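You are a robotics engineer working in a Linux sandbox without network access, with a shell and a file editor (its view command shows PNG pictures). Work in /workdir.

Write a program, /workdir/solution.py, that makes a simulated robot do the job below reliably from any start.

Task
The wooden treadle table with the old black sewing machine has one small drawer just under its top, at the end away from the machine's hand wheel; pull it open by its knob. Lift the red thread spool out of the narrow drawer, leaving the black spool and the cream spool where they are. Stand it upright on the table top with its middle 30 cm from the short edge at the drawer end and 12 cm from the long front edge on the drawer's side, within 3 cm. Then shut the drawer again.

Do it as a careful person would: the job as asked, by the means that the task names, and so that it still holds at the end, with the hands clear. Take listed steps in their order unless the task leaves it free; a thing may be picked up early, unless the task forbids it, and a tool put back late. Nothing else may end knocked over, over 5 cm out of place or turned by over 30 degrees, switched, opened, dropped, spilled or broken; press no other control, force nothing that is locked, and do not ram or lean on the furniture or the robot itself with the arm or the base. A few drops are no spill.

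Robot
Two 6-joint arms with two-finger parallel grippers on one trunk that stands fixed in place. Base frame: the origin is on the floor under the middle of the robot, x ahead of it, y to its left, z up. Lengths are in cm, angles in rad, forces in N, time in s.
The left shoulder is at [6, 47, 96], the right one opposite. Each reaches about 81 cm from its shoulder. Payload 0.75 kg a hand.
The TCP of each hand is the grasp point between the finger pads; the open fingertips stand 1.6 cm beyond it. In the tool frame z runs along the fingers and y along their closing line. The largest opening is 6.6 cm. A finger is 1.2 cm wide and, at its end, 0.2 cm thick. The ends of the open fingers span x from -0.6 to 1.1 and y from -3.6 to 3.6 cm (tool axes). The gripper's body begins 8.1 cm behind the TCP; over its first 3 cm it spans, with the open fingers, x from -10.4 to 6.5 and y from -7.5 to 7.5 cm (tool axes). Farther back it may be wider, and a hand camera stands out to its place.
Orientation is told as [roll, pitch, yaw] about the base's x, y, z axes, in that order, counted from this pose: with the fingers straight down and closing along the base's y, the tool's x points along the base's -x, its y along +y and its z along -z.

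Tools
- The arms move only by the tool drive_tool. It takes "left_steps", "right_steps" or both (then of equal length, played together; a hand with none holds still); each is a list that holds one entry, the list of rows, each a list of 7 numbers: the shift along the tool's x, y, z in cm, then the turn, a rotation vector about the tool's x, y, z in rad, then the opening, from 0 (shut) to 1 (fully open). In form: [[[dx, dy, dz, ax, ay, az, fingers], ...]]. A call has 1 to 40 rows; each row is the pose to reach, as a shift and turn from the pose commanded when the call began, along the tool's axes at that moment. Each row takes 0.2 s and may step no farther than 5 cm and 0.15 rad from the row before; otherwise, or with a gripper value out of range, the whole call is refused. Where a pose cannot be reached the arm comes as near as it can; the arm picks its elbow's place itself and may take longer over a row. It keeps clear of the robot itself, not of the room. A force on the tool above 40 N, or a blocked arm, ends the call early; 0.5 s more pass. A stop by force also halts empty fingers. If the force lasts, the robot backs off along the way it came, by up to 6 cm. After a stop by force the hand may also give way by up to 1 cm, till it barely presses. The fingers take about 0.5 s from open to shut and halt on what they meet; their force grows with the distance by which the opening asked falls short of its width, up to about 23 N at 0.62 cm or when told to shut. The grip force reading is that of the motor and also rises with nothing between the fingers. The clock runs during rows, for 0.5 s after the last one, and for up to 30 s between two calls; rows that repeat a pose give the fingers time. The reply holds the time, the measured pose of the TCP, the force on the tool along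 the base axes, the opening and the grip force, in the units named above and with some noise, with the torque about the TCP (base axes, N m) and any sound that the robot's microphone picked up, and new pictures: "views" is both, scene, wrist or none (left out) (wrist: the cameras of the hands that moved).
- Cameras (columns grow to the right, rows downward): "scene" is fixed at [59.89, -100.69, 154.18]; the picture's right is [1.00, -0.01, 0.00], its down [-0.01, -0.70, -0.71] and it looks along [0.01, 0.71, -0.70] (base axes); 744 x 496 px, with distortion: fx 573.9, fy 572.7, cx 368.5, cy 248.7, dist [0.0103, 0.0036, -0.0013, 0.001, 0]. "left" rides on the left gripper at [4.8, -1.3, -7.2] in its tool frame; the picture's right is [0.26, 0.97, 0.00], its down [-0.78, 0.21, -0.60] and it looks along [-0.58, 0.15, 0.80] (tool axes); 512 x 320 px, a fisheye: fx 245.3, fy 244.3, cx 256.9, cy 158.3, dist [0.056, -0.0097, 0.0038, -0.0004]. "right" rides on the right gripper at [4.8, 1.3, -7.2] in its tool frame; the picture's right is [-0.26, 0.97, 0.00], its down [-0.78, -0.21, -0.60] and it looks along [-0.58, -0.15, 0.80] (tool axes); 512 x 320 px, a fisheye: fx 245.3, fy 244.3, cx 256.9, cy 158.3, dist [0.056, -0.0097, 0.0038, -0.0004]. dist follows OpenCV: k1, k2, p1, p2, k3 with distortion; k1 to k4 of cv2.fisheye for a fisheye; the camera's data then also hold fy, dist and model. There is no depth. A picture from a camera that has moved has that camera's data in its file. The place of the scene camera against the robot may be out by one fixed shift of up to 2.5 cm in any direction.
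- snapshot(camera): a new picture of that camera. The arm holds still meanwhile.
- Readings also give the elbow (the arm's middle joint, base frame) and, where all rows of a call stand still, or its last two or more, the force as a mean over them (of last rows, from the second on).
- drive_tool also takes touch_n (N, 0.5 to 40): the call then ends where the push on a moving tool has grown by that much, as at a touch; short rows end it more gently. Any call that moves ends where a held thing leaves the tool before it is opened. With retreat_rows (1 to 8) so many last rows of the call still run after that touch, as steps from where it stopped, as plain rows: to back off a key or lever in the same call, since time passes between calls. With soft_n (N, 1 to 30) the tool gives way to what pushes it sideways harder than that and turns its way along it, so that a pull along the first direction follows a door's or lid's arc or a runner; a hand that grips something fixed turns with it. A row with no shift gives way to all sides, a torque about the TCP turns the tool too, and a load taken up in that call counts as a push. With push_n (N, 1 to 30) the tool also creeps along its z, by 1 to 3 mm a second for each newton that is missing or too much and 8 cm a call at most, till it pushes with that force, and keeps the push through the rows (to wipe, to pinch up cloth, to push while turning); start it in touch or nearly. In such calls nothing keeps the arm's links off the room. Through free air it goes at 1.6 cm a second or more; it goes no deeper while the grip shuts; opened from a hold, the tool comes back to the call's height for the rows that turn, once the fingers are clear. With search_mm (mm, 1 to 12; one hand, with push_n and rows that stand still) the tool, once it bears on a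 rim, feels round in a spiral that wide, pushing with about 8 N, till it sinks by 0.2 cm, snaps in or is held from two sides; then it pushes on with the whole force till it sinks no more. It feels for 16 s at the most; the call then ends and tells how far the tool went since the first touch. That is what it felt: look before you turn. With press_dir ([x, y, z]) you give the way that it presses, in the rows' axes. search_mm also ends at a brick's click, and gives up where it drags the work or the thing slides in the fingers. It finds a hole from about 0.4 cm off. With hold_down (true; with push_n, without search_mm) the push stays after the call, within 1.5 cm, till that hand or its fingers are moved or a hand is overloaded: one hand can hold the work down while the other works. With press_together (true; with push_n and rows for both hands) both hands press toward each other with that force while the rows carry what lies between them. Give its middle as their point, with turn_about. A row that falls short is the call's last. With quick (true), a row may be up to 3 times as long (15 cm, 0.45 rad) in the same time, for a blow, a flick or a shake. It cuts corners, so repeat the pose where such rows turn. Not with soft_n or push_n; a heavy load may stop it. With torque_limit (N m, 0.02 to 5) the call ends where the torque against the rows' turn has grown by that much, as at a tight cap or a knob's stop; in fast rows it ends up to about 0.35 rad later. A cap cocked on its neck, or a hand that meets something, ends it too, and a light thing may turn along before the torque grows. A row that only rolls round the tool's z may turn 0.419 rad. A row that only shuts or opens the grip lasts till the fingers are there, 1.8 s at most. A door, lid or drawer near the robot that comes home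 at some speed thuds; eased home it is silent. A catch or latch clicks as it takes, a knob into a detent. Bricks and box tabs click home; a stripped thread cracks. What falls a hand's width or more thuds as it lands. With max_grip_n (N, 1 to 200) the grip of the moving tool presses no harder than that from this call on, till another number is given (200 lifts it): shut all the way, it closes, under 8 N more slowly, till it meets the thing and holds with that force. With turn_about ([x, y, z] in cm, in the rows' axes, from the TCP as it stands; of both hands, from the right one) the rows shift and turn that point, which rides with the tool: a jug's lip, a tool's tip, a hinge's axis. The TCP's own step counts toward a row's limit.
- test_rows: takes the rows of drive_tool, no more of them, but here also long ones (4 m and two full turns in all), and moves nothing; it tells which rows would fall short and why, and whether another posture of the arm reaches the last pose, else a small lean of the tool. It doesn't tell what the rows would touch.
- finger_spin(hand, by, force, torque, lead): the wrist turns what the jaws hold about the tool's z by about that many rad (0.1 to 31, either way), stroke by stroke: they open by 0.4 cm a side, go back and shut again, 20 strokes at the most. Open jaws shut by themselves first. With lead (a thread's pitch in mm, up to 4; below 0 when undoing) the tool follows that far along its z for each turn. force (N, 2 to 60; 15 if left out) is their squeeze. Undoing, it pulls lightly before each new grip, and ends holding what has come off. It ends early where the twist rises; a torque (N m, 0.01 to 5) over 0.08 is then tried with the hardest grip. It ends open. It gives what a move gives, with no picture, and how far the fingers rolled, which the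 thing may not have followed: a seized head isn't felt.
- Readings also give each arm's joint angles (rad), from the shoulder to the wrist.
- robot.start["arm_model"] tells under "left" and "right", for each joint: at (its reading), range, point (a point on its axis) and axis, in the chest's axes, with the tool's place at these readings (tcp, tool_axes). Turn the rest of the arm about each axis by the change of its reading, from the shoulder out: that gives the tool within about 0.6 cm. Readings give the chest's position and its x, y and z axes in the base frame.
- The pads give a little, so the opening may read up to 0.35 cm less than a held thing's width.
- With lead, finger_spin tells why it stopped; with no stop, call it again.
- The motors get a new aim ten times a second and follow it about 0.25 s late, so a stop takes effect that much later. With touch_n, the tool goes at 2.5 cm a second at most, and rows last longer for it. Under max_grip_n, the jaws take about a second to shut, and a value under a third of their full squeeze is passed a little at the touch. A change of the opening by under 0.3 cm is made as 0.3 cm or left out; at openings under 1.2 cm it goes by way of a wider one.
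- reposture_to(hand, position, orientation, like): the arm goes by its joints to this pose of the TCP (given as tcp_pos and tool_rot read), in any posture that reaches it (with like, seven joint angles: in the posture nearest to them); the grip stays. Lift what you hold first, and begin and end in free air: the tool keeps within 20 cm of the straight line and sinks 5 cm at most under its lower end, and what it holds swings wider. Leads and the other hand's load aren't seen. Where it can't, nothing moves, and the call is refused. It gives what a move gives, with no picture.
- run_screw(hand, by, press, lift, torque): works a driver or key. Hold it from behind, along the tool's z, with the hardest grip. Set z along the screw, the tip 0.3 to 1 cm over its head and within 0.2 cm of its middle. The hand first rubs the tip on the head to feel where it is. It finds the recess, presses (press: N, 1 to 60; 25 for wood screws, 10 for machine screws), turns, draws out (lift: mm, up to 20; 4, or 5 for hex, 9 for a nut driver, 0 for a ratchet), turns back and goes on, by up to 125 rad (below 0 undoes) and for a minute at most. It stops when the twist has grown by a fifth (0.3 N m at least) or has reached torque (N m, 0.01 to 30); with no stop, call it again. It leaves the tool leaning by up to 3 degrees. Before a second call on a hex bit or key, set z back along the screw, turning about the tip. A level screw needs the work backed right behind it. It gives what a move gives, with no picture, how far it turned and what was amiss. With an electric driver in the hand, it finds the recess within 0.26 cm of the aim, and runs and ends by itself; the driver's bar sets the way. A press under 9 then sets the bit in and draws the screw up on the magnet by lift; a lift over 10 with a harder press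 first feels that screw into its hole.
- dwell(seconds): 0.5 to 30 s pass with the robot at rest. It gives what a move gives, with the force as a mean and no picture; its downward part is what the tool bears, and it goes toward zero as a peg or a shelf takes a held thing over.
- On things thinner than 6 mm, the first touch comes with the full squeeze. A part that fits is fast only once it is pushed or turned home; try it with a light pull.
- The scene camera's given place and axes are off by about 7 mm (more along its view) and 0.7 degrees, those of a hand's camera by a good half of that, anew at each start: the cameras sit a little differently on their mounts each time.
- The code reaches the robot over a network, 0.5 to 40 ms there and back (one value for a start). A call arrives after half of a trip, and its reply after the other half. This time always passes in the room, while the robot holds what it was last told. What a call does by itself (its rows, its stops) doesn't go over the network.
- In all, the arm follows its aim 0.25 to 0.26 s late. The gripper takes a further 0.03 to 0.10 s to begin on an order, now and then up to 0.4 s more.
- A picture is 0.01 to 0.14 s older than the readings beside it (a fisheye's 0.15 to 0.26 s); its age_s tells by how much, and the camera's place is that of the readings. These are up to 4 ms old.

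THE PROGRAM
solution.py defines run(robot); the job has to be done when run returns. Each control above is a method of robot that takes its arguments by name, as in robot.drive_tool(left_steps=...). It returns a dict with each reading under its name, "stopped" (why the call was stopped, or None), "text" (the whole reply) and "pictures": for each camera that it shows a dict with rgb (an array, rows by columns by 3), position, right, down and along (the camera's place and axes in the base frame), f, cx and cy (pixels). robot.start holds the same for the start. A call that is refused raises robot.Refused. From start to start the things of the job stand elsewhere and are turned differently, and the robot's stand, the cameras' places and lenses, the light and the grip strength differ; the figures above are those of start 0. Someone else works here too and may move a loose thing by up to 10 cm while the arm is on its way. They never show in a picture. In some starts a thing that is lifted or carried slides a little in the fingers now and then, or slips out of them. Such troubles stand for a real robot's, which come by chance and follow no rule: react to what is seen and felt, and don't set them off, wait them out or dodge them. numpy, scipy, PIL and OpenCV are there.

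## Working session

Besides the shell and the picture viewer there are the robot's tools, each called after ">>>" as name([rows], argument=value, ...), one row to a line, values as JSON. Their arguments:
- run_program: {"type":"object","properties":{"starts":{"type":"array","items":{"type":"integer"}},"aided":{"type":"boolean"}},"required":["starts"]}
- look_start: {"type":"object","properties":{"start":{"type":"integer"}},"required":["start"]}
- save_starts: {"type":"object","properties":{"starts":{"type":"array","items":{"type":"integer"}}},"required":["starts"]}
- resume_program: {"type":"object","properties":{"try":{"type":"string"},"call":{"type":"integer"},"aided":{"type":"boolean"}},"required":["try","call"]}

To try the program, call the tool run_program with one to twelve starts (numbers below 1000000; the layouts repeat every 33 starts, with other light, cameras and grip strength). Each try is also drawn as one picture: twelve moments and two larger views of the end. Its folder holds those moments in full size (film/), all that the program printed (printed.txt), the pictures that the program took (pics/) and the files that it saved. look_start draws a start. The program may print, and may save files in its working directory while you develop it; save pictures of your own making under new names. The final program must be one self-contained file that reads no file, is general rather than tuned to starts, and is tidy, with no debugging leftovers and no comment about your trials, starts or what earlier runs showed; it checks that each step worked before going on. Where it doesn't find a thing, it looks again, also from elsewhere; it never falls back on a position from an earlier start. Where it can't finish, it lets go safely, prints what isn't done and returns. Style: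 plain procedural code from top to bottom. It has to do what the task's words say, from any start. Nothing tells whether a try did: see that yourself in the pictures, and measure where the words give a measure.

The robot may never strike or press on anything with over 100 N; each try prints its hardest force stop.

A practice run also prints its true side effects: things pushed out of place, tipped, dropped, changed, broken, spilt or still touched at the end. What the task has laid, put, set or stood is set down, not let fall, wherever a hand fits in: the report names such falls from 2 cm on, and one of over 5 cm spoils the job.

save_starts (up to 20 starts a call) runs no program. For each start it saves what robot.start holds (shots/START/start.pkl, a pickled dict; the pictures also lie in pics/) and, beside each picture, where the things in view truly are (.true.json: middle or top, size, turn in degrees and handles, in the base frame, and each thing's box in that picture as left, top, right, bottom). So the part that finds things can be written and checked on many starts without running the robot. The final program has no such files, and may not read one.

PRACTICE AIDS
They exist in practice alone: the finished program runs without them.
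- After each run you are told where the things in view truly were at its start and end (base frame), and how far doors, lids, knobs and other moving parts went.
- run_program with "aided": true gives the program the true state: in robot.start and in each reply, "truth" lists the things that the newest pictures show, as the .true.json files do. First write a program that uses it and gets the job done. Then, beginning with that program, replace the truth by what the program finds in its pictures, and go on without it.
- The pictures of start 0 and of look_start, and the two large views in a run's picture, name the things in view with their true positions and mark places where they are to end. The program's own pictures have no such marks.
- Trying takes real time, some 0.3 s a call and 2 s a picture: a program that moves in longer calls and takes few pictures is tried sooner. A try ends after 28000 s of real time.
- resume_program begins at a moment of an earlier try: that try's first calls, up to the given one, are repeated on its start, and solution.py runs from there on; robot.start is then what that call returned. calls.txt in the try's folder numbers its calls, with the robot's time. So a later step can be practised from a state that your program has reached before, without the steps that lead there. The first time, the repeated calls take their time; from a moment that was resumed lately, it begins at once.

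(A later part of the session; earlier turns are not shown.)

View /workdir/z.png

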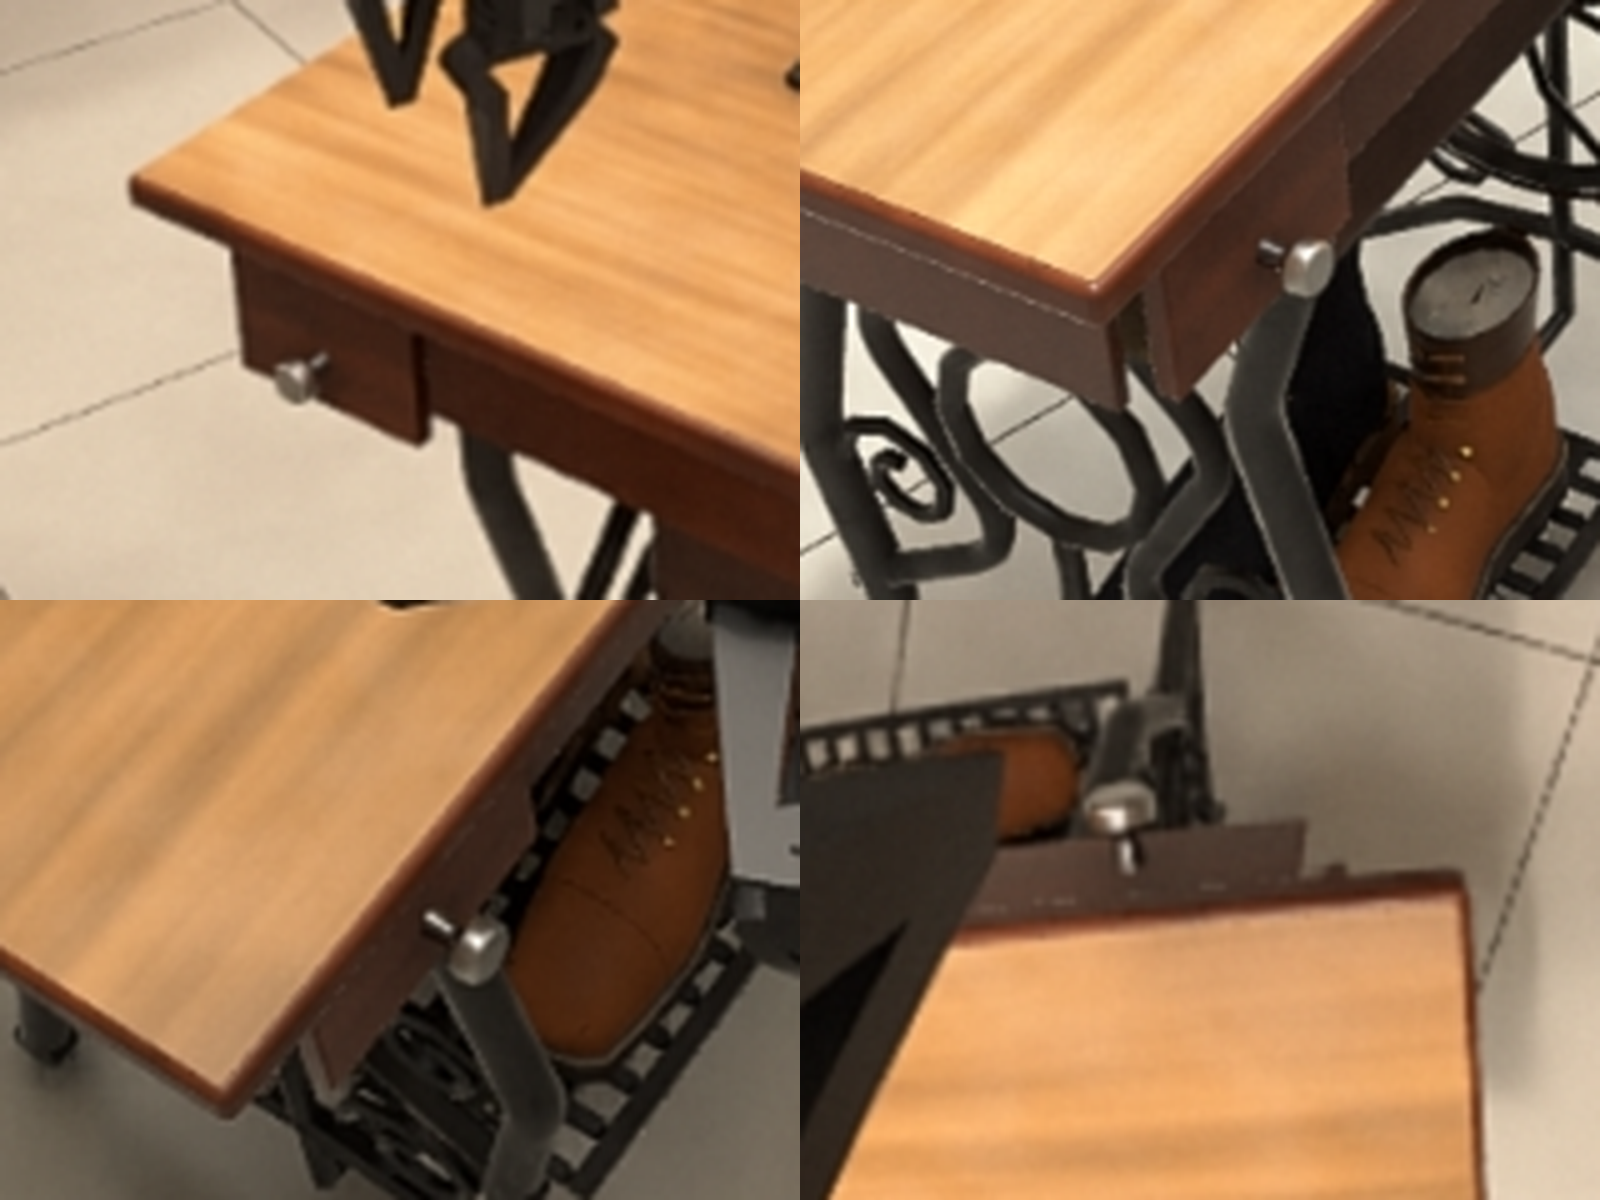

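View /workdir/z2.png

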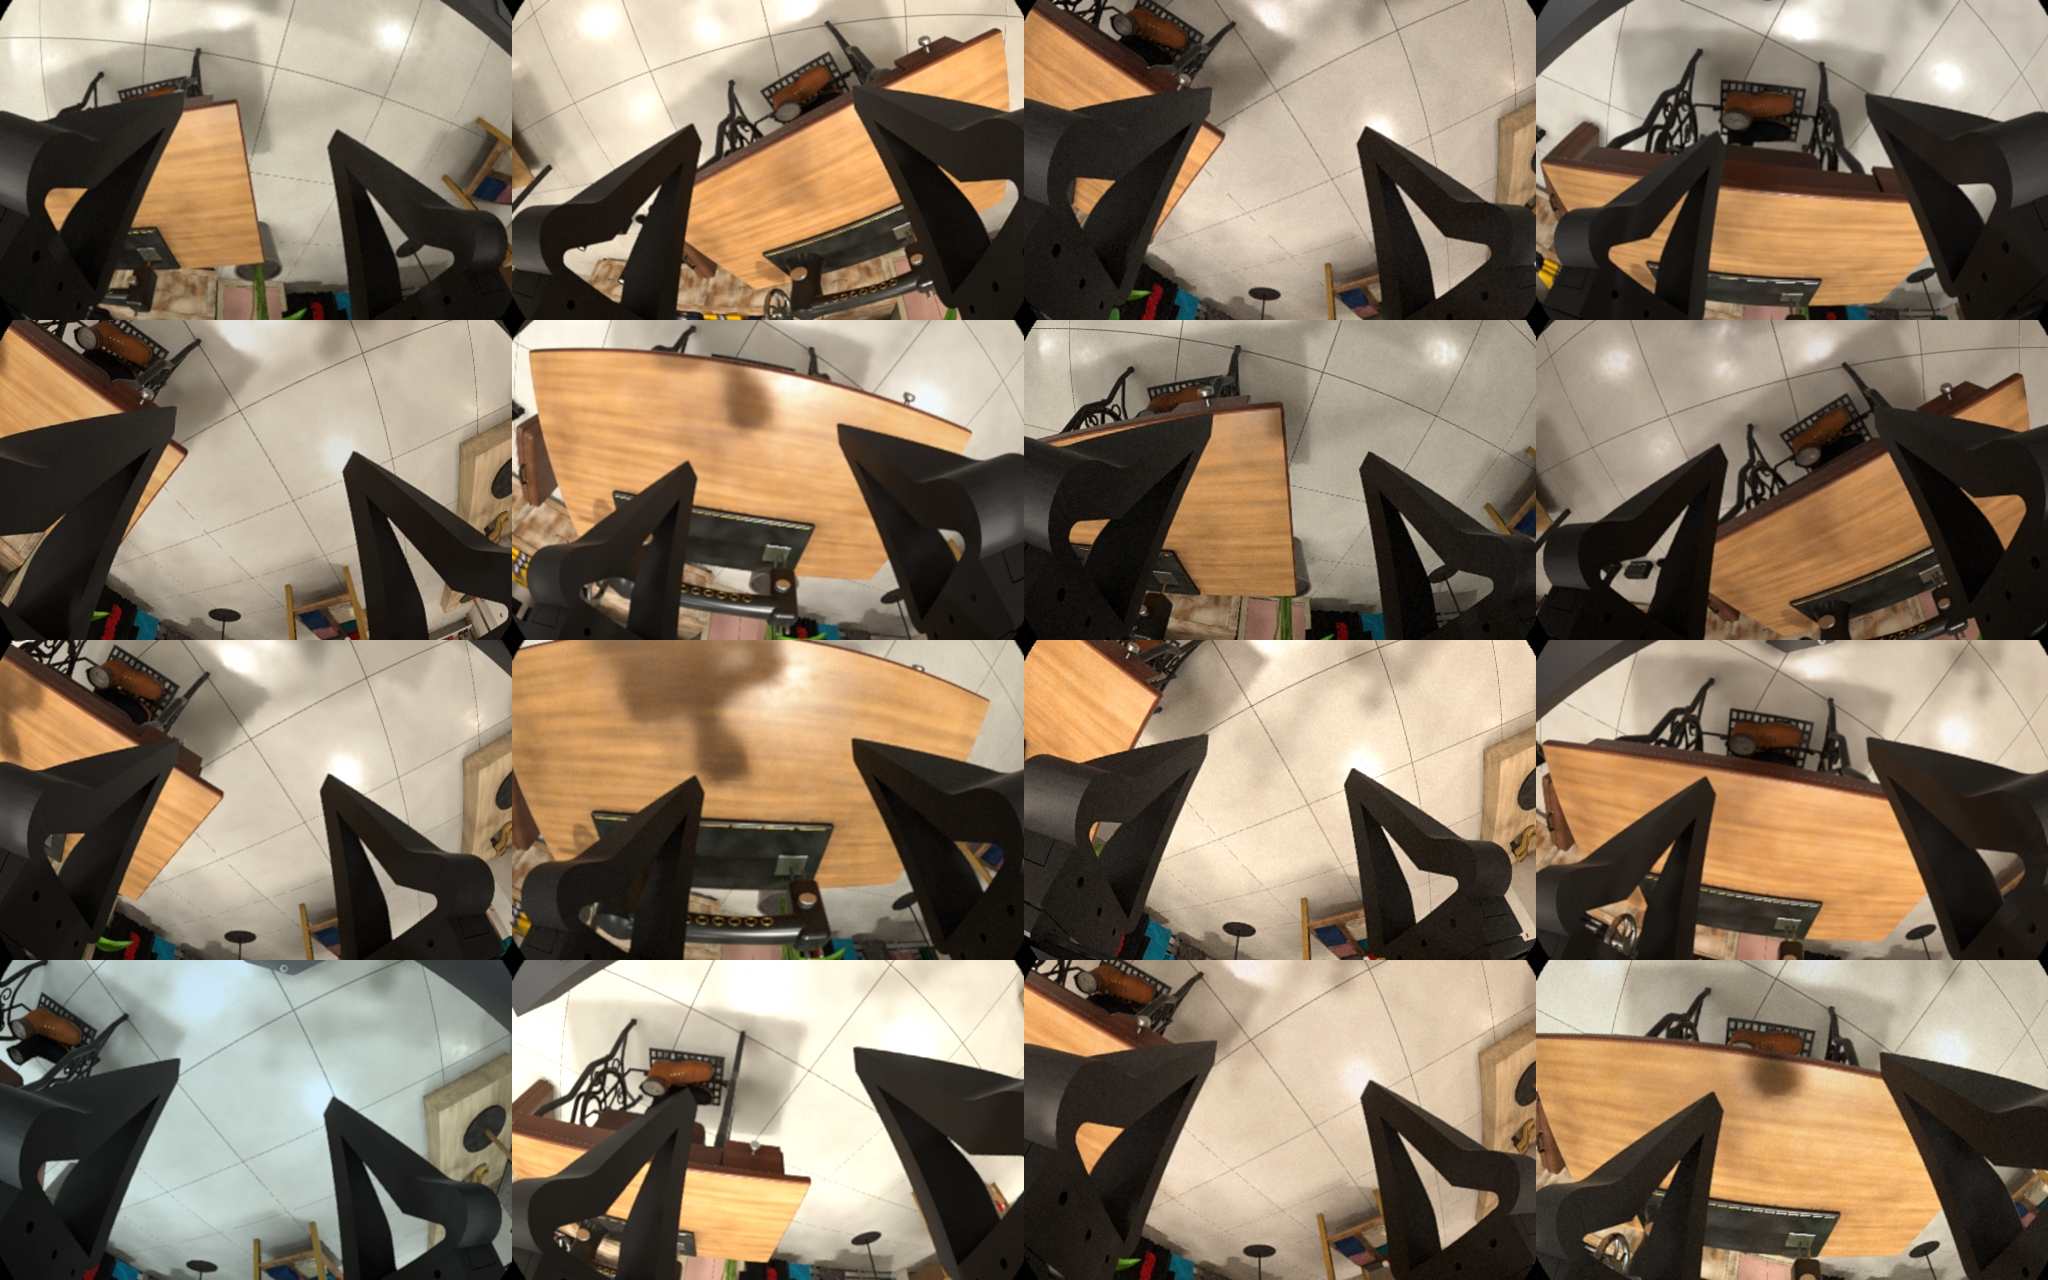

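```bash
cd /workdir; cat > geo.py <<'E'
import numpy as np, cv2
from scipy.spatial.transform import Rotation as Rot
R0=np.diag([-1.,1.,-1.])
def rot_of(rpy): return Rot.from_euler('xyz',rpy).as_matrix()@R0
def rpy_of(R): return Rot.from_matrix(R@R0).as_euler('xyz')
def rv(v): return Rot.from_rotvec(v).as_matrix()
def unit(v):
    v=np.asarray(v,float); return v/np.linalg.norm(v,axis=-1,keepdims=True)
def cam_axes(pic): return np.array([pic['right'],pic['down'],pic['along']],float).T
def pix(pic,c):
    c=np.atleast_2d(c); k=pic['dist']
    if pic['model']=='fisheye':
        r=np.hypot(c[:,0],c[:,1])+1e-12; t=np.arctan2(r,c[:,2]); t2=t*t
        d=t*(1+t2*(k[0]+t2*(k[1]+t2*(k[2]+t2*k[3]))))/r
        x,y=c[:,0]*d,c[:,1]*d
    else:
        a,b=c[:,0]/c[:,2],c[:,1]/c[:,2]; r2=a*a+b*b
        d=1+r2*(k[0]+r2*(k[1]+r2*k[4]))
        x=a*d+2*k[2]*a*b+k[3]*(r2+2*a*a); y=b*d+k[2]*(r2+2*b*b)+2*k[3]*a*b
    return np.stack([pic['cx']+pic['f']*x,pic['cy']+pic['fy']*y],1)
def project(pic,P): return pix(pic,(np.atleast_2d(P)-pic['position'])@cam_axes(pic))
def rays_cam(pic,uv):
    uv=np.atleast_2d(uv).astype(float); k=pic['dist']
    x=(uv[:,0]-pic['cx'])/pic['f']; y=(uv[:,1]-pic['cy'])/pic['fy']
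    if pic['model']=='fisheye':
        d=np.hypot(x,y)+1e-12; t=d.copy()
        for _ in range(12):
            t2=t*t; t=d/(1+t2*(k[0]+t2*(k[1]+t2*(k[2]+t2*k[3]))))
        s=np.sin(t)/d
        return np.stack([x*s,y*s,np.cos(t)],1)
    p=cv2.undistortPoints(np.stack([x,y],1)[:,None],np.eye(3),np.asarray(k,float))[:,0]
    return unit(np.c_[p,np.ones(len(p))])
def rays(pic,uv): return rays_cam(pic,uv)@cam_axes(pic).T
def on_z(pic,uv,z):
    d=rays(pic,uv); o=np.asarray(pic['position'])
    return o+d*((z-o[2])/d[:,2])[:,None]
E
python3 -c "
import pickle
from geo import *
s=pickle.load(open('shots/16/start.pkl','rb')); p=s['pictures']['scene']
import cv2
cv2.imwrite('z.png',cv2.resize(p['rgb'][...,::-1],None,fx=2.5,fy=2.5,interpolation=cv2.INTER_CUBIC))
s=pickle.load(open('shots/0/start.pkl','rb')); p=s['pictures']['scene']
for z in [81,83,85]: print(z,on_z(p,[[57,414],[200,85],[0,414]],z))
"
```

```text
81 [[ 16.58408332 -58.95485289  81.        ]
 [ 18.1457833   34.12844607  81.        ]
 [  8.63835168 -58.85072719  81.        ]]
83 [[ 17.76762846 -60.0954691   83.        ]
 [ 19.28664738  30.44387526  83.        ]
 [ 10.03905265 -59.99418914  83.        ]]
85 [[ 18.9511736  -61.23608531  85.        ]
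 [ 20.42751146  26.75930444  85.        ]
 [ 11.43975361 -61.13765109  85.        ]]
```

View /workdir/z.png

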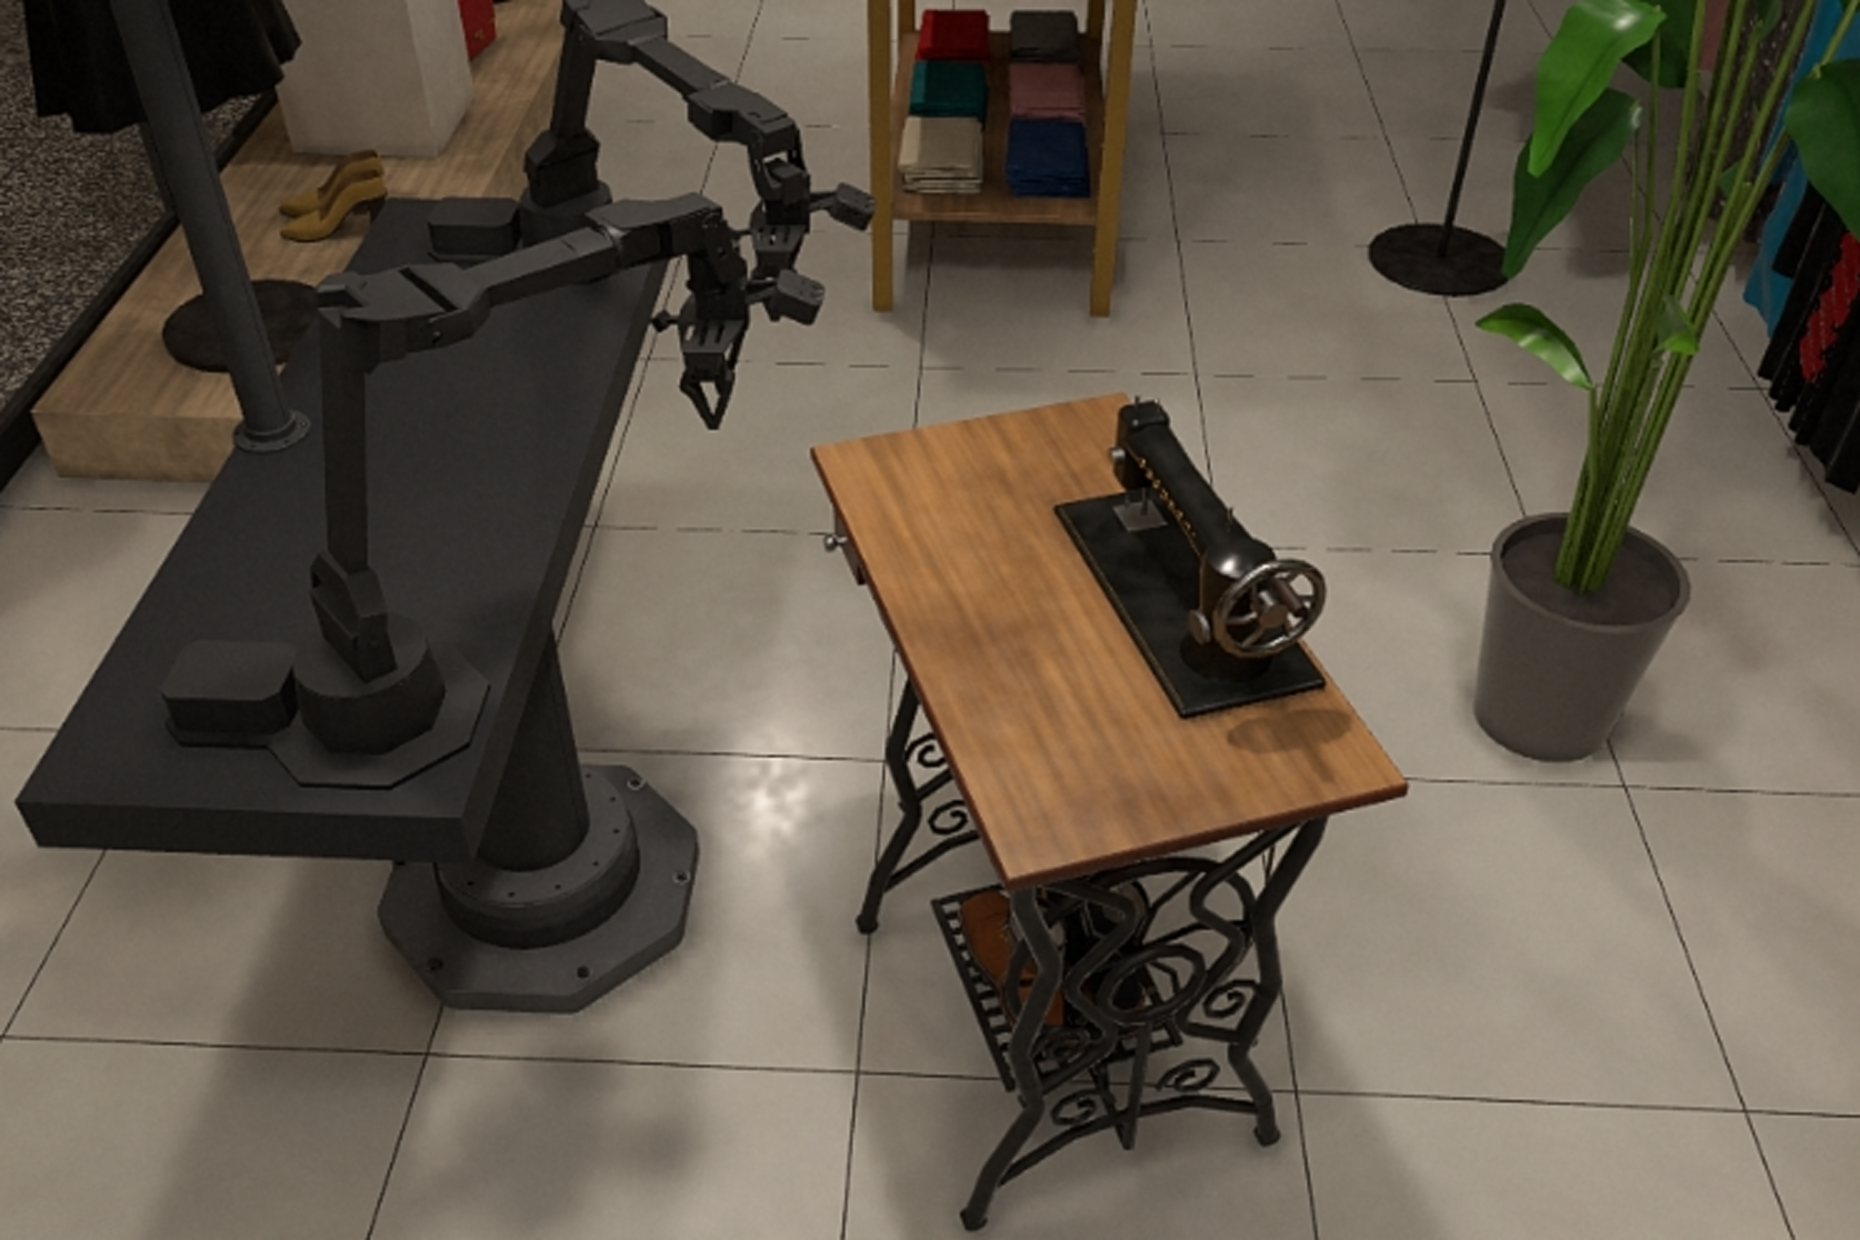

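```bash
cd /workdir; cat > kin.py <<'E'
from geo import *
SH={'left':np.array([6,47,96.]),'right':np.array([6,-47,96.])}
L1,L2,L3=30.58,30.0,20.0
def ik(hand,p,R):
    W=p-L3*R[:,2]; d=W-SH[hand]; D=np.linalg.norm(d)
    az=np.arctan2(d[1],d[0]); el=np.arctan2(d[2],np.hypot(d[0],d[1]))
    Dc=min(D,L1+L2-1e-3)
    a=np.arccos((L1**2+Dc**2-L2**2)/(2*L1*Dc)); b=np.arccos((L2**2+Dc**2-L1**2)/(2*L2*Dc))
    u=np.array([np.cos(az),np.sin(az),0]); side=np.array([-np.sin(az),np.cos(az),0]); up=np.array([0,0,1.])
    f=np.cos(el-b)*u+np.sin(el-b)*up; dn=np.cross(side,f)
    z=R[:,2]
    q6=np.arccos(np.clip(z@f,-1,1)); q5=np.arctan2(-(z@side),z@dn)
    ax=unit(np.cross(f,z)); q7=np.arctan2(np.cross(ax,R[:,1])@z,ax@R[:,1])
    return dict(D=D,q=np.array([az,np.pi/2-el-a-0.197,0,a+b+0.197,q5,q6,q7]),elbow=SH[hand]+L1*(np.cos(el+a)*u+np.sin(el+a)*up),W=W)
def tool(yaw,pitch=0,roll=0):
    "fingers lean by pitch toward the heading yaw, by roll toward the left of it"
    return rv([0,0,yaw])@rv([roll,0,0])@rv([0,-pitch,0])@R0
if __name__=='__main__':
    print(ik('right',np.array([42.04,-26.69,100.33]),rot_of([-0.007,0.009,0.001])))
    print(ik('left',np.array([34.76,6.48,97.8]),rot_of([0.01,0.007,0.0])))
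    r=np.radians
    for pitch in (15,25,35):
      for pull in (0,10,20):
        p=np.array([45.7,.9,68.4])+pull*np.array([-.94,-.342,0])
        k=ik('right',p,tool(r(20),r(pitch),r(10))); print(pitch,pull,k['D'].round(1),k['q'].round(2),k['W'].round(1))
E
python3 kin.py
cat > mot.py <<'E'
import pickle
CMD={}; LAST={}; GRIP={'left':1.0,'right':1.0}; LOG=[]
def pose(r,hand): return np.array(r[hand+'_tcp_pos'],float),rot_of(r[hand+'_tool_rot'])
def begin(robot):
    LAST['r']=robot.start
    for h in ('left','right'): CMD[h]=pose(robot.start,h)
def move(robot,hand,p=None,R=None,grip=None,step=3.0,turn=0.12,hold=0,tag='',**kw):
    p0,Ra=CMD[hand]
    p=p0 if p is None else np.asarray(p,float); R=Ra if R is None else R
    if grip is not None: GRIP[hand]=grip
    d=Ra.T@(p-p0); w=Rot.from_matrix(Ra.T@R).as_rotvec()
    n=int(max(1,np.ceil(np.linalg.norm(d)/step),np.ceil(np.linalg.norm(w)/turn)))
    n=min(n,40-hold)
    rows=[[*map(float,d*(i+1)/n),*map(float,w*(i+1)/n),float(GRIP[hand])] for i in range(n)]
    rows+=[rows[-1]]*hold
    r=robot.drive_tool(**{hand+'_steps':[rows]},**kw)
    LAST['r']=r
    pm,Rm=pose(r,hand)
    print('##',tag,hand,'t',r['t'],'cmd',p.round(2),'err',(pm-p).round(2),'rot',np.degrees(Rot.from_matrix(Rm@R.T).as_rotvec()).round(1),'F',r[hand+'_ft_force'],'w',r[hand+'_gripper_width'],r[hand+'_grasp_force'],'stop',r['stopped'])
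    CMD[hand]=(pm,Rm) if r['stopped'] else (p,R)
    LOG.append((tag,hand,p,R,r))
    return r
def dump():
    pickle.dump(LOG,open('log.pkl','wb'))
E
cat > exp1.py <<'E'
def run(robot):
    begin(robot); r_=np.radians
    T={t['name']:t for t in robot.start['truth']} if isinstance(robot.start['truth'],list) else robot.start['truth']
    print(robot.start['truth'])
    d=T['treadle table drawer']; top=T['treadle table top']
    yaw=r_(top['yaw']+90); f=np.array([np.cos(yaw),np.sin(yaw),0]); l=np.array([-f[1],f[0],0]); up=np.array([0,0,1.])
    K=np.array(d['handles'][0])
    hand='right' if yaw>0 or K[1]<-20 else 'left'; other='left' if hand=='right' else 'right'
    sg=1 if hand=='right' else -1
    move(robot,other,[30,sg*40,102],R0,tag='park')
    R=tool(yaw,r_(25),r_(10*sg))
    try:
        r=move(robot,hand,K-10*f+27*up,tool(yaw,0,r_(10*sg)),tag='look0',views='both'); print(r['text'])
        for s in (14,8,4):
            r=move(robot,hand,K-s*R[:,2],R,tag='look%d'%s,views='wrist')
        e=pose(r,hand)[0]-CMD[hand][0]
        r=move(robot,hand,K-e,R,grip=0.7,step=1,tag='at',views='both')
        r=move(robot,hand,grip=0,tag='shut',views='wrist'); print(r['text'])
        for i in range(3):
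            r=move(robot,hand,CMD[hand][0]-5*f,step=1,tag='pull',views='wrist',soft_n=8); print(r['text'])
            CMD[hand]=CMD[hand]
        R2=tool(yaw,r_(5),r_(10*sg))
        r=move(robot,hand,CMD[hand][0]-3*f,R2,step=1,turn=0.05,tag='pull',views='wrist')
        r=move(robot,hand,CMD[hand][0]-4*f,step=1,tag='pull',views='both'); print(r['text'])
        r=move(robot,hand,grip=1,tag='open')
        r=move(robot,hand,CMD[hand][0]+14*up,tag='up',views='wrist')
        for a,z,pt in ((12,14,0),(8,14,0),(8,10,-10),(12,22,0)):
            r=move(robot,hand,K-a*f+z*up,tool(yaw,r_(pt),r_(10*sg)),tag='in',views='both' if z==22 else 'wrist'); print(r.get('truth'))
    finally: dump()
E
cat > mk.sh <<'E'
#!/bin/bash
( cat geo.py; sed -e '/^from geo/d' -e '/^if __name__/,$d' kin.py; cat mot.py; for f in "$@"; do cat $f; done ) > solution.py
E
chmod +x mk.sh; ./mk.sh exp1.py
```

```text
{'D': np.float64(48.18685727092245), 'q': array([0.5139927 , 0.2007232 , 0.        , 1.49924488, 0.00169375,
       1.4529017 , 0.5131699 ]), 'elbow': array([ 16.31383885, -41.17667852, 124.19308523]), 'W': array([ 42.21985307, -26.54982122, 120.32870003])}
{'D': np.float64(54.48396734449217), 'q': array([-9.53573419e-01,  5.14347837e-01,  0.00000000e+00,  1.10197450e+00,
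       -7.95844855e-05,  1.53747655e+00, -9.53541556e-01]), 'elbow': array([ 17.55480115,  30.7193219 , 119.16381857]), 'W': array([ 34.89999186,   6.28000333, 117.79851003])}
15 0 56.7 [ 0.87  1.17  0.    0.92 -0.02  0.74  0.53] [42.  -4.  87.4]
15 10 48.4 [0.98 0.91 0.   1.49 0.04 0.43 0.69] [32.6 -7.4 87.4]
15 20 40.9 [1.13 0.77 0.   1.86 0.29 0.22 1.07] [ 23.2 -10.9  87.4]
25 0 54.2 [0.91 1.1  0.   1.12 0.2  0.47 0.76] [38.8 -4.9 86.3]
25 10 46.2 [1.03 0.89 0.   1.6  0.62 0.24 1.29] [29.4 -8.4 86.3]
25 20 39.1 [1.19 0.77 0.   1.93 1.48 0.21 2.32] [ 20.  -11.8  86.3]
35 0 52.3 [0.94 1.07 0.   1.26 0.78 0.29 1.35] [35.9 -5.7 84.5]
35 10 44.6 [1.07 0.9  0.   1.69 1.63 0.28 2.33] [26.5 -9.1 84.5]
35 20 38.0 [1.26 0.8  0.   1.98 1.96 0.41 2.86] [ 17.1 -12.5  84.5]
```

>>> run_program(starts=[0], aided=true)

```text
start 0: the program ran to its end; ended at 27 s after 18 calls; force stops 0; side effects: old spool was dragged, not carried; picture: runs/003_start0/film.png
truly, at the start (base frame, cm): treadle table drawer middle [59.1, 5.8, 68.4], slid to 0.0 (shut 0.0, open 22.5); treadle table top top [75.5, -16.5, 76.0], turned -70.0 degrees
truly, at the end (base frame, cm): treadle table drawer middle [39.9, -1.2, 68.4], slid to 20.47 (shut 0.0, open 22.5); thread spool middle [48.1, 4.3, 69.2], turned -152.0 degrees; treadle table top top [75.5, -16.5, 76.0], turned -70.0 degrees; thread spool middle [43.1, -3.1, 69.2], turned -90.0 degrees
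truly, parts that move: treadle table drawer slides from 0 (shut) to 225 (open) mm: 0 at the start, 0 to 204.7 on the way, 204.7 at the end
, 5.0], 'yaw': -90.0, 'tilt': 0, 'foot_top_z': [66.7, 71.7]}, {'name': 'thread spool', 'centre': [54.4, 1.0, 69.2], 'size': [3.2, 3.2, 5.0], 'yaw': -90.0, 'tilt': 0, 'foot_top_z': [66.7, 71.7]}]
## in right t 24.5 cmd [38.18 -1.84 82.4 ] err [-0.03 -0.14  0.28] rot [-0.2 -0.3 -0.1] F [-14.5, -17.3, 0.7] w 6.57 0.0 stop None
[{'name': 'treadle table drawer', 'centre': [39.9, -1.2, 68.4], 'handles': [[26.4, -6.1, 68.4]], 'moves': 'slides', 'axis': [-0.94, -0.34, 0.0], 'now': 20.47, 'shut_open': [0.0, 22.5]}, {'name': 'thread spool', 'centre': [48.1, 4.3, 69.2], 'size': [3.2, 3.2, 5.0], 'yaw': -152.0, 'tilt': 0, 'foot_top_z': [66.7, 71.7]}, {'name': 'treadle table top', 'top': [75.5, -16.5, 76.0], 'size': [70.0, 38.0], 'yaw': -70.0}, {'name': 'thread spool', 'centre': [43.1, -3.1, 69.2], 'size': [3.2, 3.2, 5.0], 'yaw': -90.0, 'tilt': 0, 'foot_top_z': [66.7, 71.7]}, {'name': 'thread spool', 'centre': [54.4, 1.0, 69.2], 'size': [3.2, 3.2, 5.0], 'yaw': -90.0, 'tilt': 0, 'foot_top_z': [66.7, 71.7]}]
## in right t 25.4 cmd [38.18 -1.84 78.4 ] err [ 0.03 -0.09  0.32] rot [-0.2 -0.9 -0.1] F [-16.9, -18.7, 0.8] w 6.57 0.0 stop None
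[{'name': 'treadle table drawer', 'centre': [39.9, -1.2, 68.4], 'handles': [[26.4, -6.1, 68.4]], 'moves': 'slides', 'axis': [-0.94, -0.34, 0.0], 'now': 20.47, 'shut_open': [0.0, 22.5]}, {'name': 'thread spool', 'centre': [48.1, 4.3, 69.2], 'size': [3.2, 3.2, 5.0], 'yaw': -152.0, 'tilt': 0, 'foot_top_z': [66.7, 71.7]}, {'name': 'treadle table top', 'top': [75.5, -16.5, 76.0], 'size': [70.0, 38.0], 'yaw': -70.0}, {'name': 'thread spool', 'centre': [43.1, -3.1, 69.2], 'size': [3.2, 3.2, 5.0], 'yaw': -90.0, 'tilt': 0, 'foot_top_z': [66.7, 71.7]}, {'name': 'thread spool', 'centre': [54.4, 1.0, 69.2], 'size': [3.2, 3.2, 5.0], 'yaw': -90.0, 'tilt': 0, 'foot_top_z': [66.7, 71.7]}]
## in right t 26.9 cmd [34.42 -3.2  90.4 ] err [ 0.31  0.03 -1.37] rot [-1.3  0.7  0. ] F [13.4, 17.2, -1.4] w 6.57 0.1 stop None
[{'name': 'treadle table drawer', 'centre': [39.9, -1.2, 68.4], 'handles': [[26.4, -6.1, 68.4]], 'moves': 'slides', 'axis': [-0.94, -0.34, 0.0], 'now': 20.47, 'shut_open': [0.0, 22.5]}, {'name': 'thread spool', 'centre': [48.1, 4.3, 69.2], 'size': [3.2, 3.2, 5.0], 'yaw': -152.0, 'tilt': 0, 'foot_top_z': [66.7, 71.7]}, {'name': 'treadle table top', 'top': [75.5, -16.5, 76.0], 'size': [70.0, 38.0], 'yaw': -70.0}, {'name': 'thread spool', 'centre': [43.1, -3.1, 69.2], 'size': [3.2, 3.2, 5.0], 'yaw': -90.0, 'tilt': 0, 'foot_top_z': [66.7, 71.7]}]
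```

```bash
cd /workdir; ls runs/003_start0 runs/003_start0/pics; grep -v "^\[{" runs/003_start0/printed.txt | cut -c1-260 | grep -v "^left_\|^chest"; cat runs/003_start0/calls.txt | head -5
```

```text
runs/003_start0:
calls.txt
film
film.png
log.pkl
pics
printed.txt
solution.py

runs/003_start0/pics:
000_left.json
000_left.png
000_right.json
000_right.png
000_scene.json
000_scene.png
002_right.json
002_right.png
002_scene.json
002_scene.png
003_right.json
003_right.png
004_right.json
004_right.png
005_right.json
005_right.png
006_right.json
006_right.png
006_scene.json
006_scene.png
007_right.json
007_right.png
008_right.json
008_right.png
009_right.json
009_right.png
010_right.json
010_right.png
012_right.json
012_right.png
013_right.json
013_right.png
013_scene.json
013_scene.png
015_right.json
015_right.png
016_right.json
016_right.png
017_right.json
017_right.png
019_right.json
019_right.png
020_right.json
020_right.png
020_scene.json
020_scene.png
## park left t 2.9 cmd [ 30.  40. 102.] err [ 0.28 -0.09 -0.08] rot [-0.5  0.2 -0.1] F [12.1, -5.1, 2.8] w 6.6 0.1 stop None
## look0 right t 5.2 cmd [36.3  -2.52 95.4 ] err [ 0.2  -0.34  0.16] rot [-0.4 -0.6 -0.2] F [-14.2, -17.9, -4.8] w 6.6 0.0 stop None
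t: 5.2
right_tcp_pos: [36.5, -2.86, 95.56]
right_tool_rot: [0.164, -0.007, 0.346]
right_ft_force: [-14.2, -17.9, -4.8]
right_wrist_torque: [0.23, -0.32, -0.03]
right_gripper_width: 6.6
right_grasp_force: 0.0
right_joint angles: [0.916, 0.599, 0.0, 1.045, 0.136, 1.405, 0.552]
right_elbow: [19.3, -29.69, 117.39]
right joints allow a turn about the tool's z of: [2.443, -3.491]
## look14 right t 7.0 cmd [40.89 -3.19 80.9 ] err [0.22 0.26 0.66] rot [ 0.  -0.2 -0.1] F [2.4, 2.5, 5.6] w 6.6 0.1 stop None
## look8 right t 7.9 cmd [42.95 -1.44 75.54] err [ 0.01 -0.09  0.39] rot [-0.5 -0.1 -0. ] F [-9.7, -12.9, 5.6] w 6.6 0.1 stop None
## look4 right t 8.8 cmd [44.33 -0.27 71.97] err [-0.13 -0.06  0.41] rot [-0.4 -0.1 -0.1] F [-10.6, -12.8, 6.6] w 6.6 0.0 stop None
## at right t 10.3 cmd [45.83  0.96 67.99] err [-0.04  0.04  0.33] rot [-0.5 -0.5  0.2] F [-15.8, -19.2, 9.3] w 4.59 0.1 stop None
## shut right t 11.2 cmd [45.83  0.96 67.99] err [-0.15  0.22  0.32] rot [-0.2 -0.5  0.3] F [-12.9, -15.0, 7.0] w 1.91 23.2 stop None
t: 11.2
right_tcp_pos: [45.68, 1.18, 68.31]
right_tool_rot: [0.185, -0.437, 0.277]
right_ft_force: [-12.9, -15.0, 7.0]
right_mean force: [-13.58, -15.51, 7.34]
right_wrist_torque: [0.34, -0.25, 0.15]
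right_gripper_width: 1.91
right_grasp_force: 23.2
right_joint angles: [0.913, 1.108, 0.0, 1.103, -0.213, 0.478, 0.761]
right_elbow: [24.01, -23.6, 103.99]
right joints allow a turn about the tool's z of: [2.269, -3.84]
## pull right t 12.8 cmd [41.13 -0.75 67.99] err [0.58 0.5  0.3 ] rot [ 0.3 -0.8  0.3] F [12.4, 19.3, -0.7] w 1.91 23.1 stop None
t: 12.8
right_tcp_pos: [41.71, -0.25, 68.29]
right_tool_rot: [0.194, -0.445, 0.272]
right_ft_force: [12.4, 19.3, -0.7]
right_wrist_torque: [-0.23, 0.15, -0.07]
right_gripper_width: 1.91
right_grasp_force: 23.1
right_joint angles: [0.96, 1.004, 0.0, 1.347, -0.365, 0.344, 0.96]
right_elbow: [22.41, -23.7, 107.09]
right joints allow a turn about the tool's z of: [2.094, -4.014]
## pull right t 14.3 cmd [36.43 -2.46 67.99] err [0.7  0.58 0.36] rot [ 0.4 -0.9  0.1] F [9.4, 16.6, 1.1] w 1.91 23.0 stop None
t: 14.3
right_tcp_pos: [37.13, -1.88, 68.35]
right_tool_rot: [0.195, -0.447, 0.269]
right_ft_force: [9.4, 16.6, 1.1]
right_wrist_torque: [-0.2, 0.05, -0.13]
right_gripper_width: 1.91
right_grasp_force: 23.0
right_joint angles: [1.021, 0.913, 0.0, 1.564, -0.641, 0.25, 1.297]
right_elbow: [20.28, -23.68, 109.6]
right joints allow a turn about the tool's z of: [1.745, -4.363]
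## pull right t 15.8 cmd [31.73 -4.17 67.99] err [0.8  0.59 0.37] rot [ 0.4 -0.9 -0.2] F [6.4, 14.2, -0.5] w 1.9 23.2 stop None
t: 15.8
right_tcp_pos: [32.53, -3.58, 68.36]
right_tool_rot: [0.195, -0.447, 0.264]
right_ft_force: [6.4, 14.2, -0.5]
right_wrist_torque: [-0.23, -0.15, -0.23]
right_gripper_width: 1.9
right_grasp_force: 23.2
right_joint angles: [1.094, 0.843, 0.0, 1.744, -1.056, 0.209, 1.789]
right_elbow: [18.1, -23.6, 111.51]
right joints allow a turn about the tool's z of: [1.222, -4.887]
## pull right t 17.7 cmd [28.91 -5.2  67.99] err [0.59 0.16 0.22] rot [ 0.8 -1.  -1.5] F [-5.1, -6.3, 0.0] w 1.94 23.0 stop None
## pull right t 19.0 cmd [25.15 -6.56 67.99] err [1.2  0.35 0.24] rot [ 0.8 -0.9 -1.2] F [11.5, 12.5, 0.3] w 1.91 22.6 stop None
t: 19.0
right_tcp_pos: [26.35, -6.21, 68.23]
right_tool_rot: [0.183, -0.105, 0.312]
right_ft_force: [11.5, 12.5, 0.3]
right_wrist_torque: [-0.14, 0.06, -0.08]
right_gripper_width: 1.91
right_grasp_force: 22.6
right_joint angles: [1.082, 0.784, 0.0, 1.789, 0.166, 0.37, 0.609]
right_elbow: [17.89, -24.6, 113.0]
right joints allow a turn about the tool's z of: [1.571, -0.698]
## open right t 20.8 cmd [25.15 -6.56 67.99] err [1.16 0.36 0.24] rot [ 0.9 -0.9 -1.2] F [-1.8, -2.2, 0.5] w 6.57 0.1 stop None
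## up right t 22.3 cmd [25.15 -6.56 81.99] err [-0.04 -0.64 -1.48] rot [-1.9  0.3  0.3] F [-0.9, -1.6, -8.3] w 6.57 0.0 stop None
## in right t 23.6 cmd [34.42 -3.2  82.4 ] err [-0.06 -0.22  0.12] rot [-0.3 -0.5 -0. ] F [-11.3, -14.8, 1.0] w 6.57 0.1 stop None
## in right t 24.5 cmd [38.18 -1.84 82.4 ] err [-0.03 -0.14  0.28] rot [-0.2 -0.3 -0.1] F [-14.5, -17.3, 0.7] w 6.57 0.0 stop None
## in right t 25.4 cmd [38.18 -1.84 78.4 ] err [ 0.03 -0.09  0.32] rot [-0.2 -0.9 -0.1] F [-16.9, -18.7, 0.8] w 6.57 0.0 stop None
## in right t 26.9 cmd [34.42 -3.2  90.4 ] err [ 0.31  0.03 -1.37] rot [-1.3  0.7  0. ] F [13.4, 17.2, -1.4] w 6.57 0.1 stop None
1 2.9 s drive_tool
2 5.2 s drive_tool
3 7.0 s drive_tool
4 7.9 s drive_tool
5 8.8 s drive_tool
```

View /workdir/runs/003_start0/film.png

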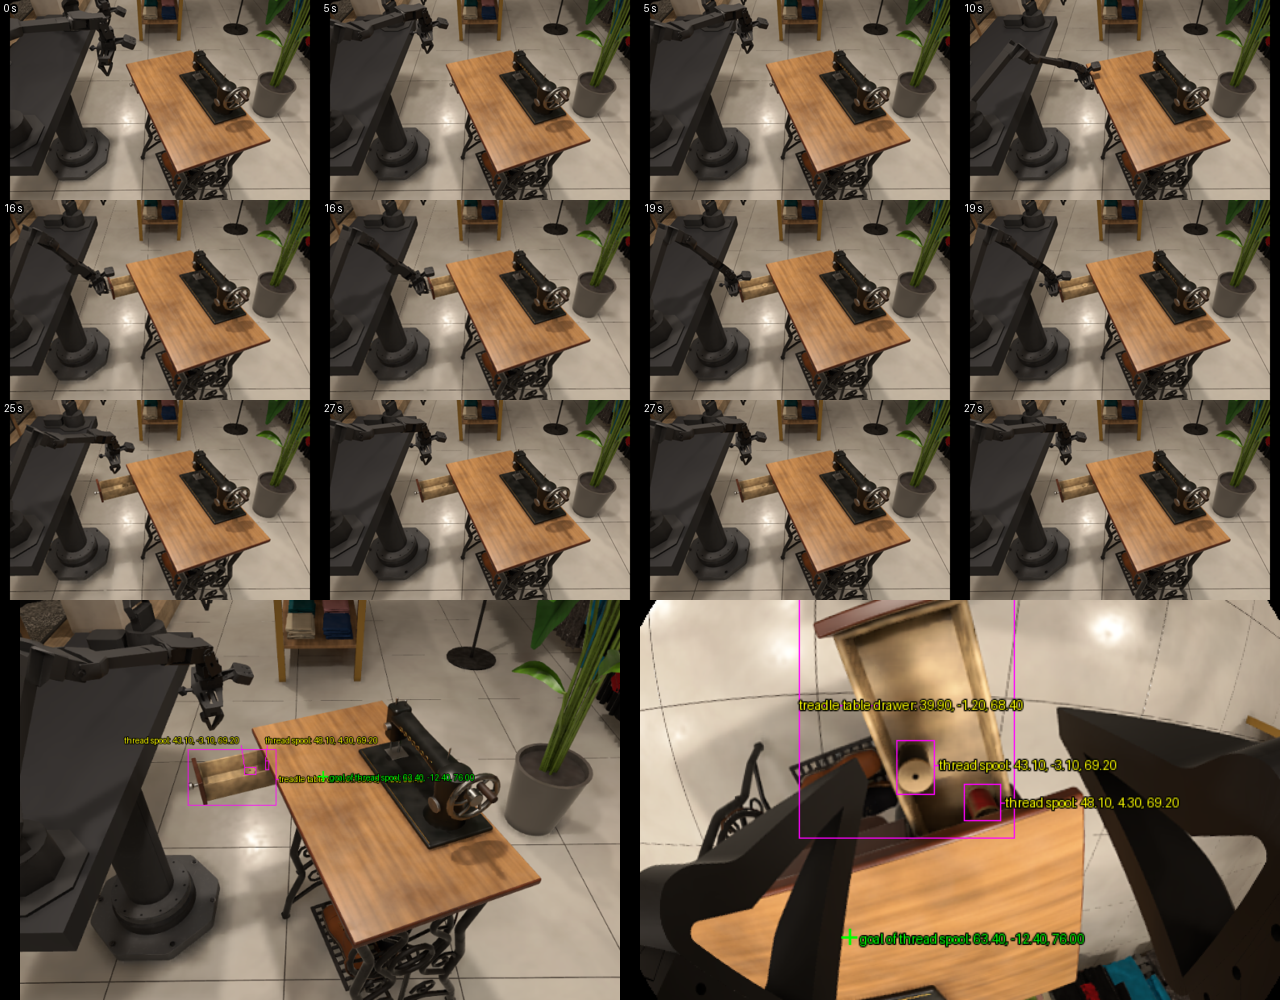

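```bash
cd /workdir; cat > mont.py <<'E'
import sys,glob
from PIL import Image,ImageDraw
def mont(files,out,cols=3,scale=1.25):
    ims=[Image.open(f).convert('RGB') for f in files]
    w,h=int(512*scale),int(320*scale)
    W=Image.new('RGB',(w*cols,h*((len(ims)+cols-1)//cols)))
    for j,(im,f) in enumerate(zip(ims,files)):
        im=im.resize((w,h),Image.LANCZOS); ImageDraw.Draw(im).text((4,4),f.replace('runs/','').replace('pics/',''),fill=(0,255,255))
        W.paste(im,((j%cols)*w,(j//cols)*h))
    W.save(out)
if __name__=='__main__':
    mont(sys.argv[3:],'z.png',int(sys.argv[1]),float(sys.argv[2]))
E
python3 mont.py 3 1.25 runs/003_start0/pics/{002,003,004,005,006,007,013,015,016,017,019,020}_right.png
```

```text
(no output)
```

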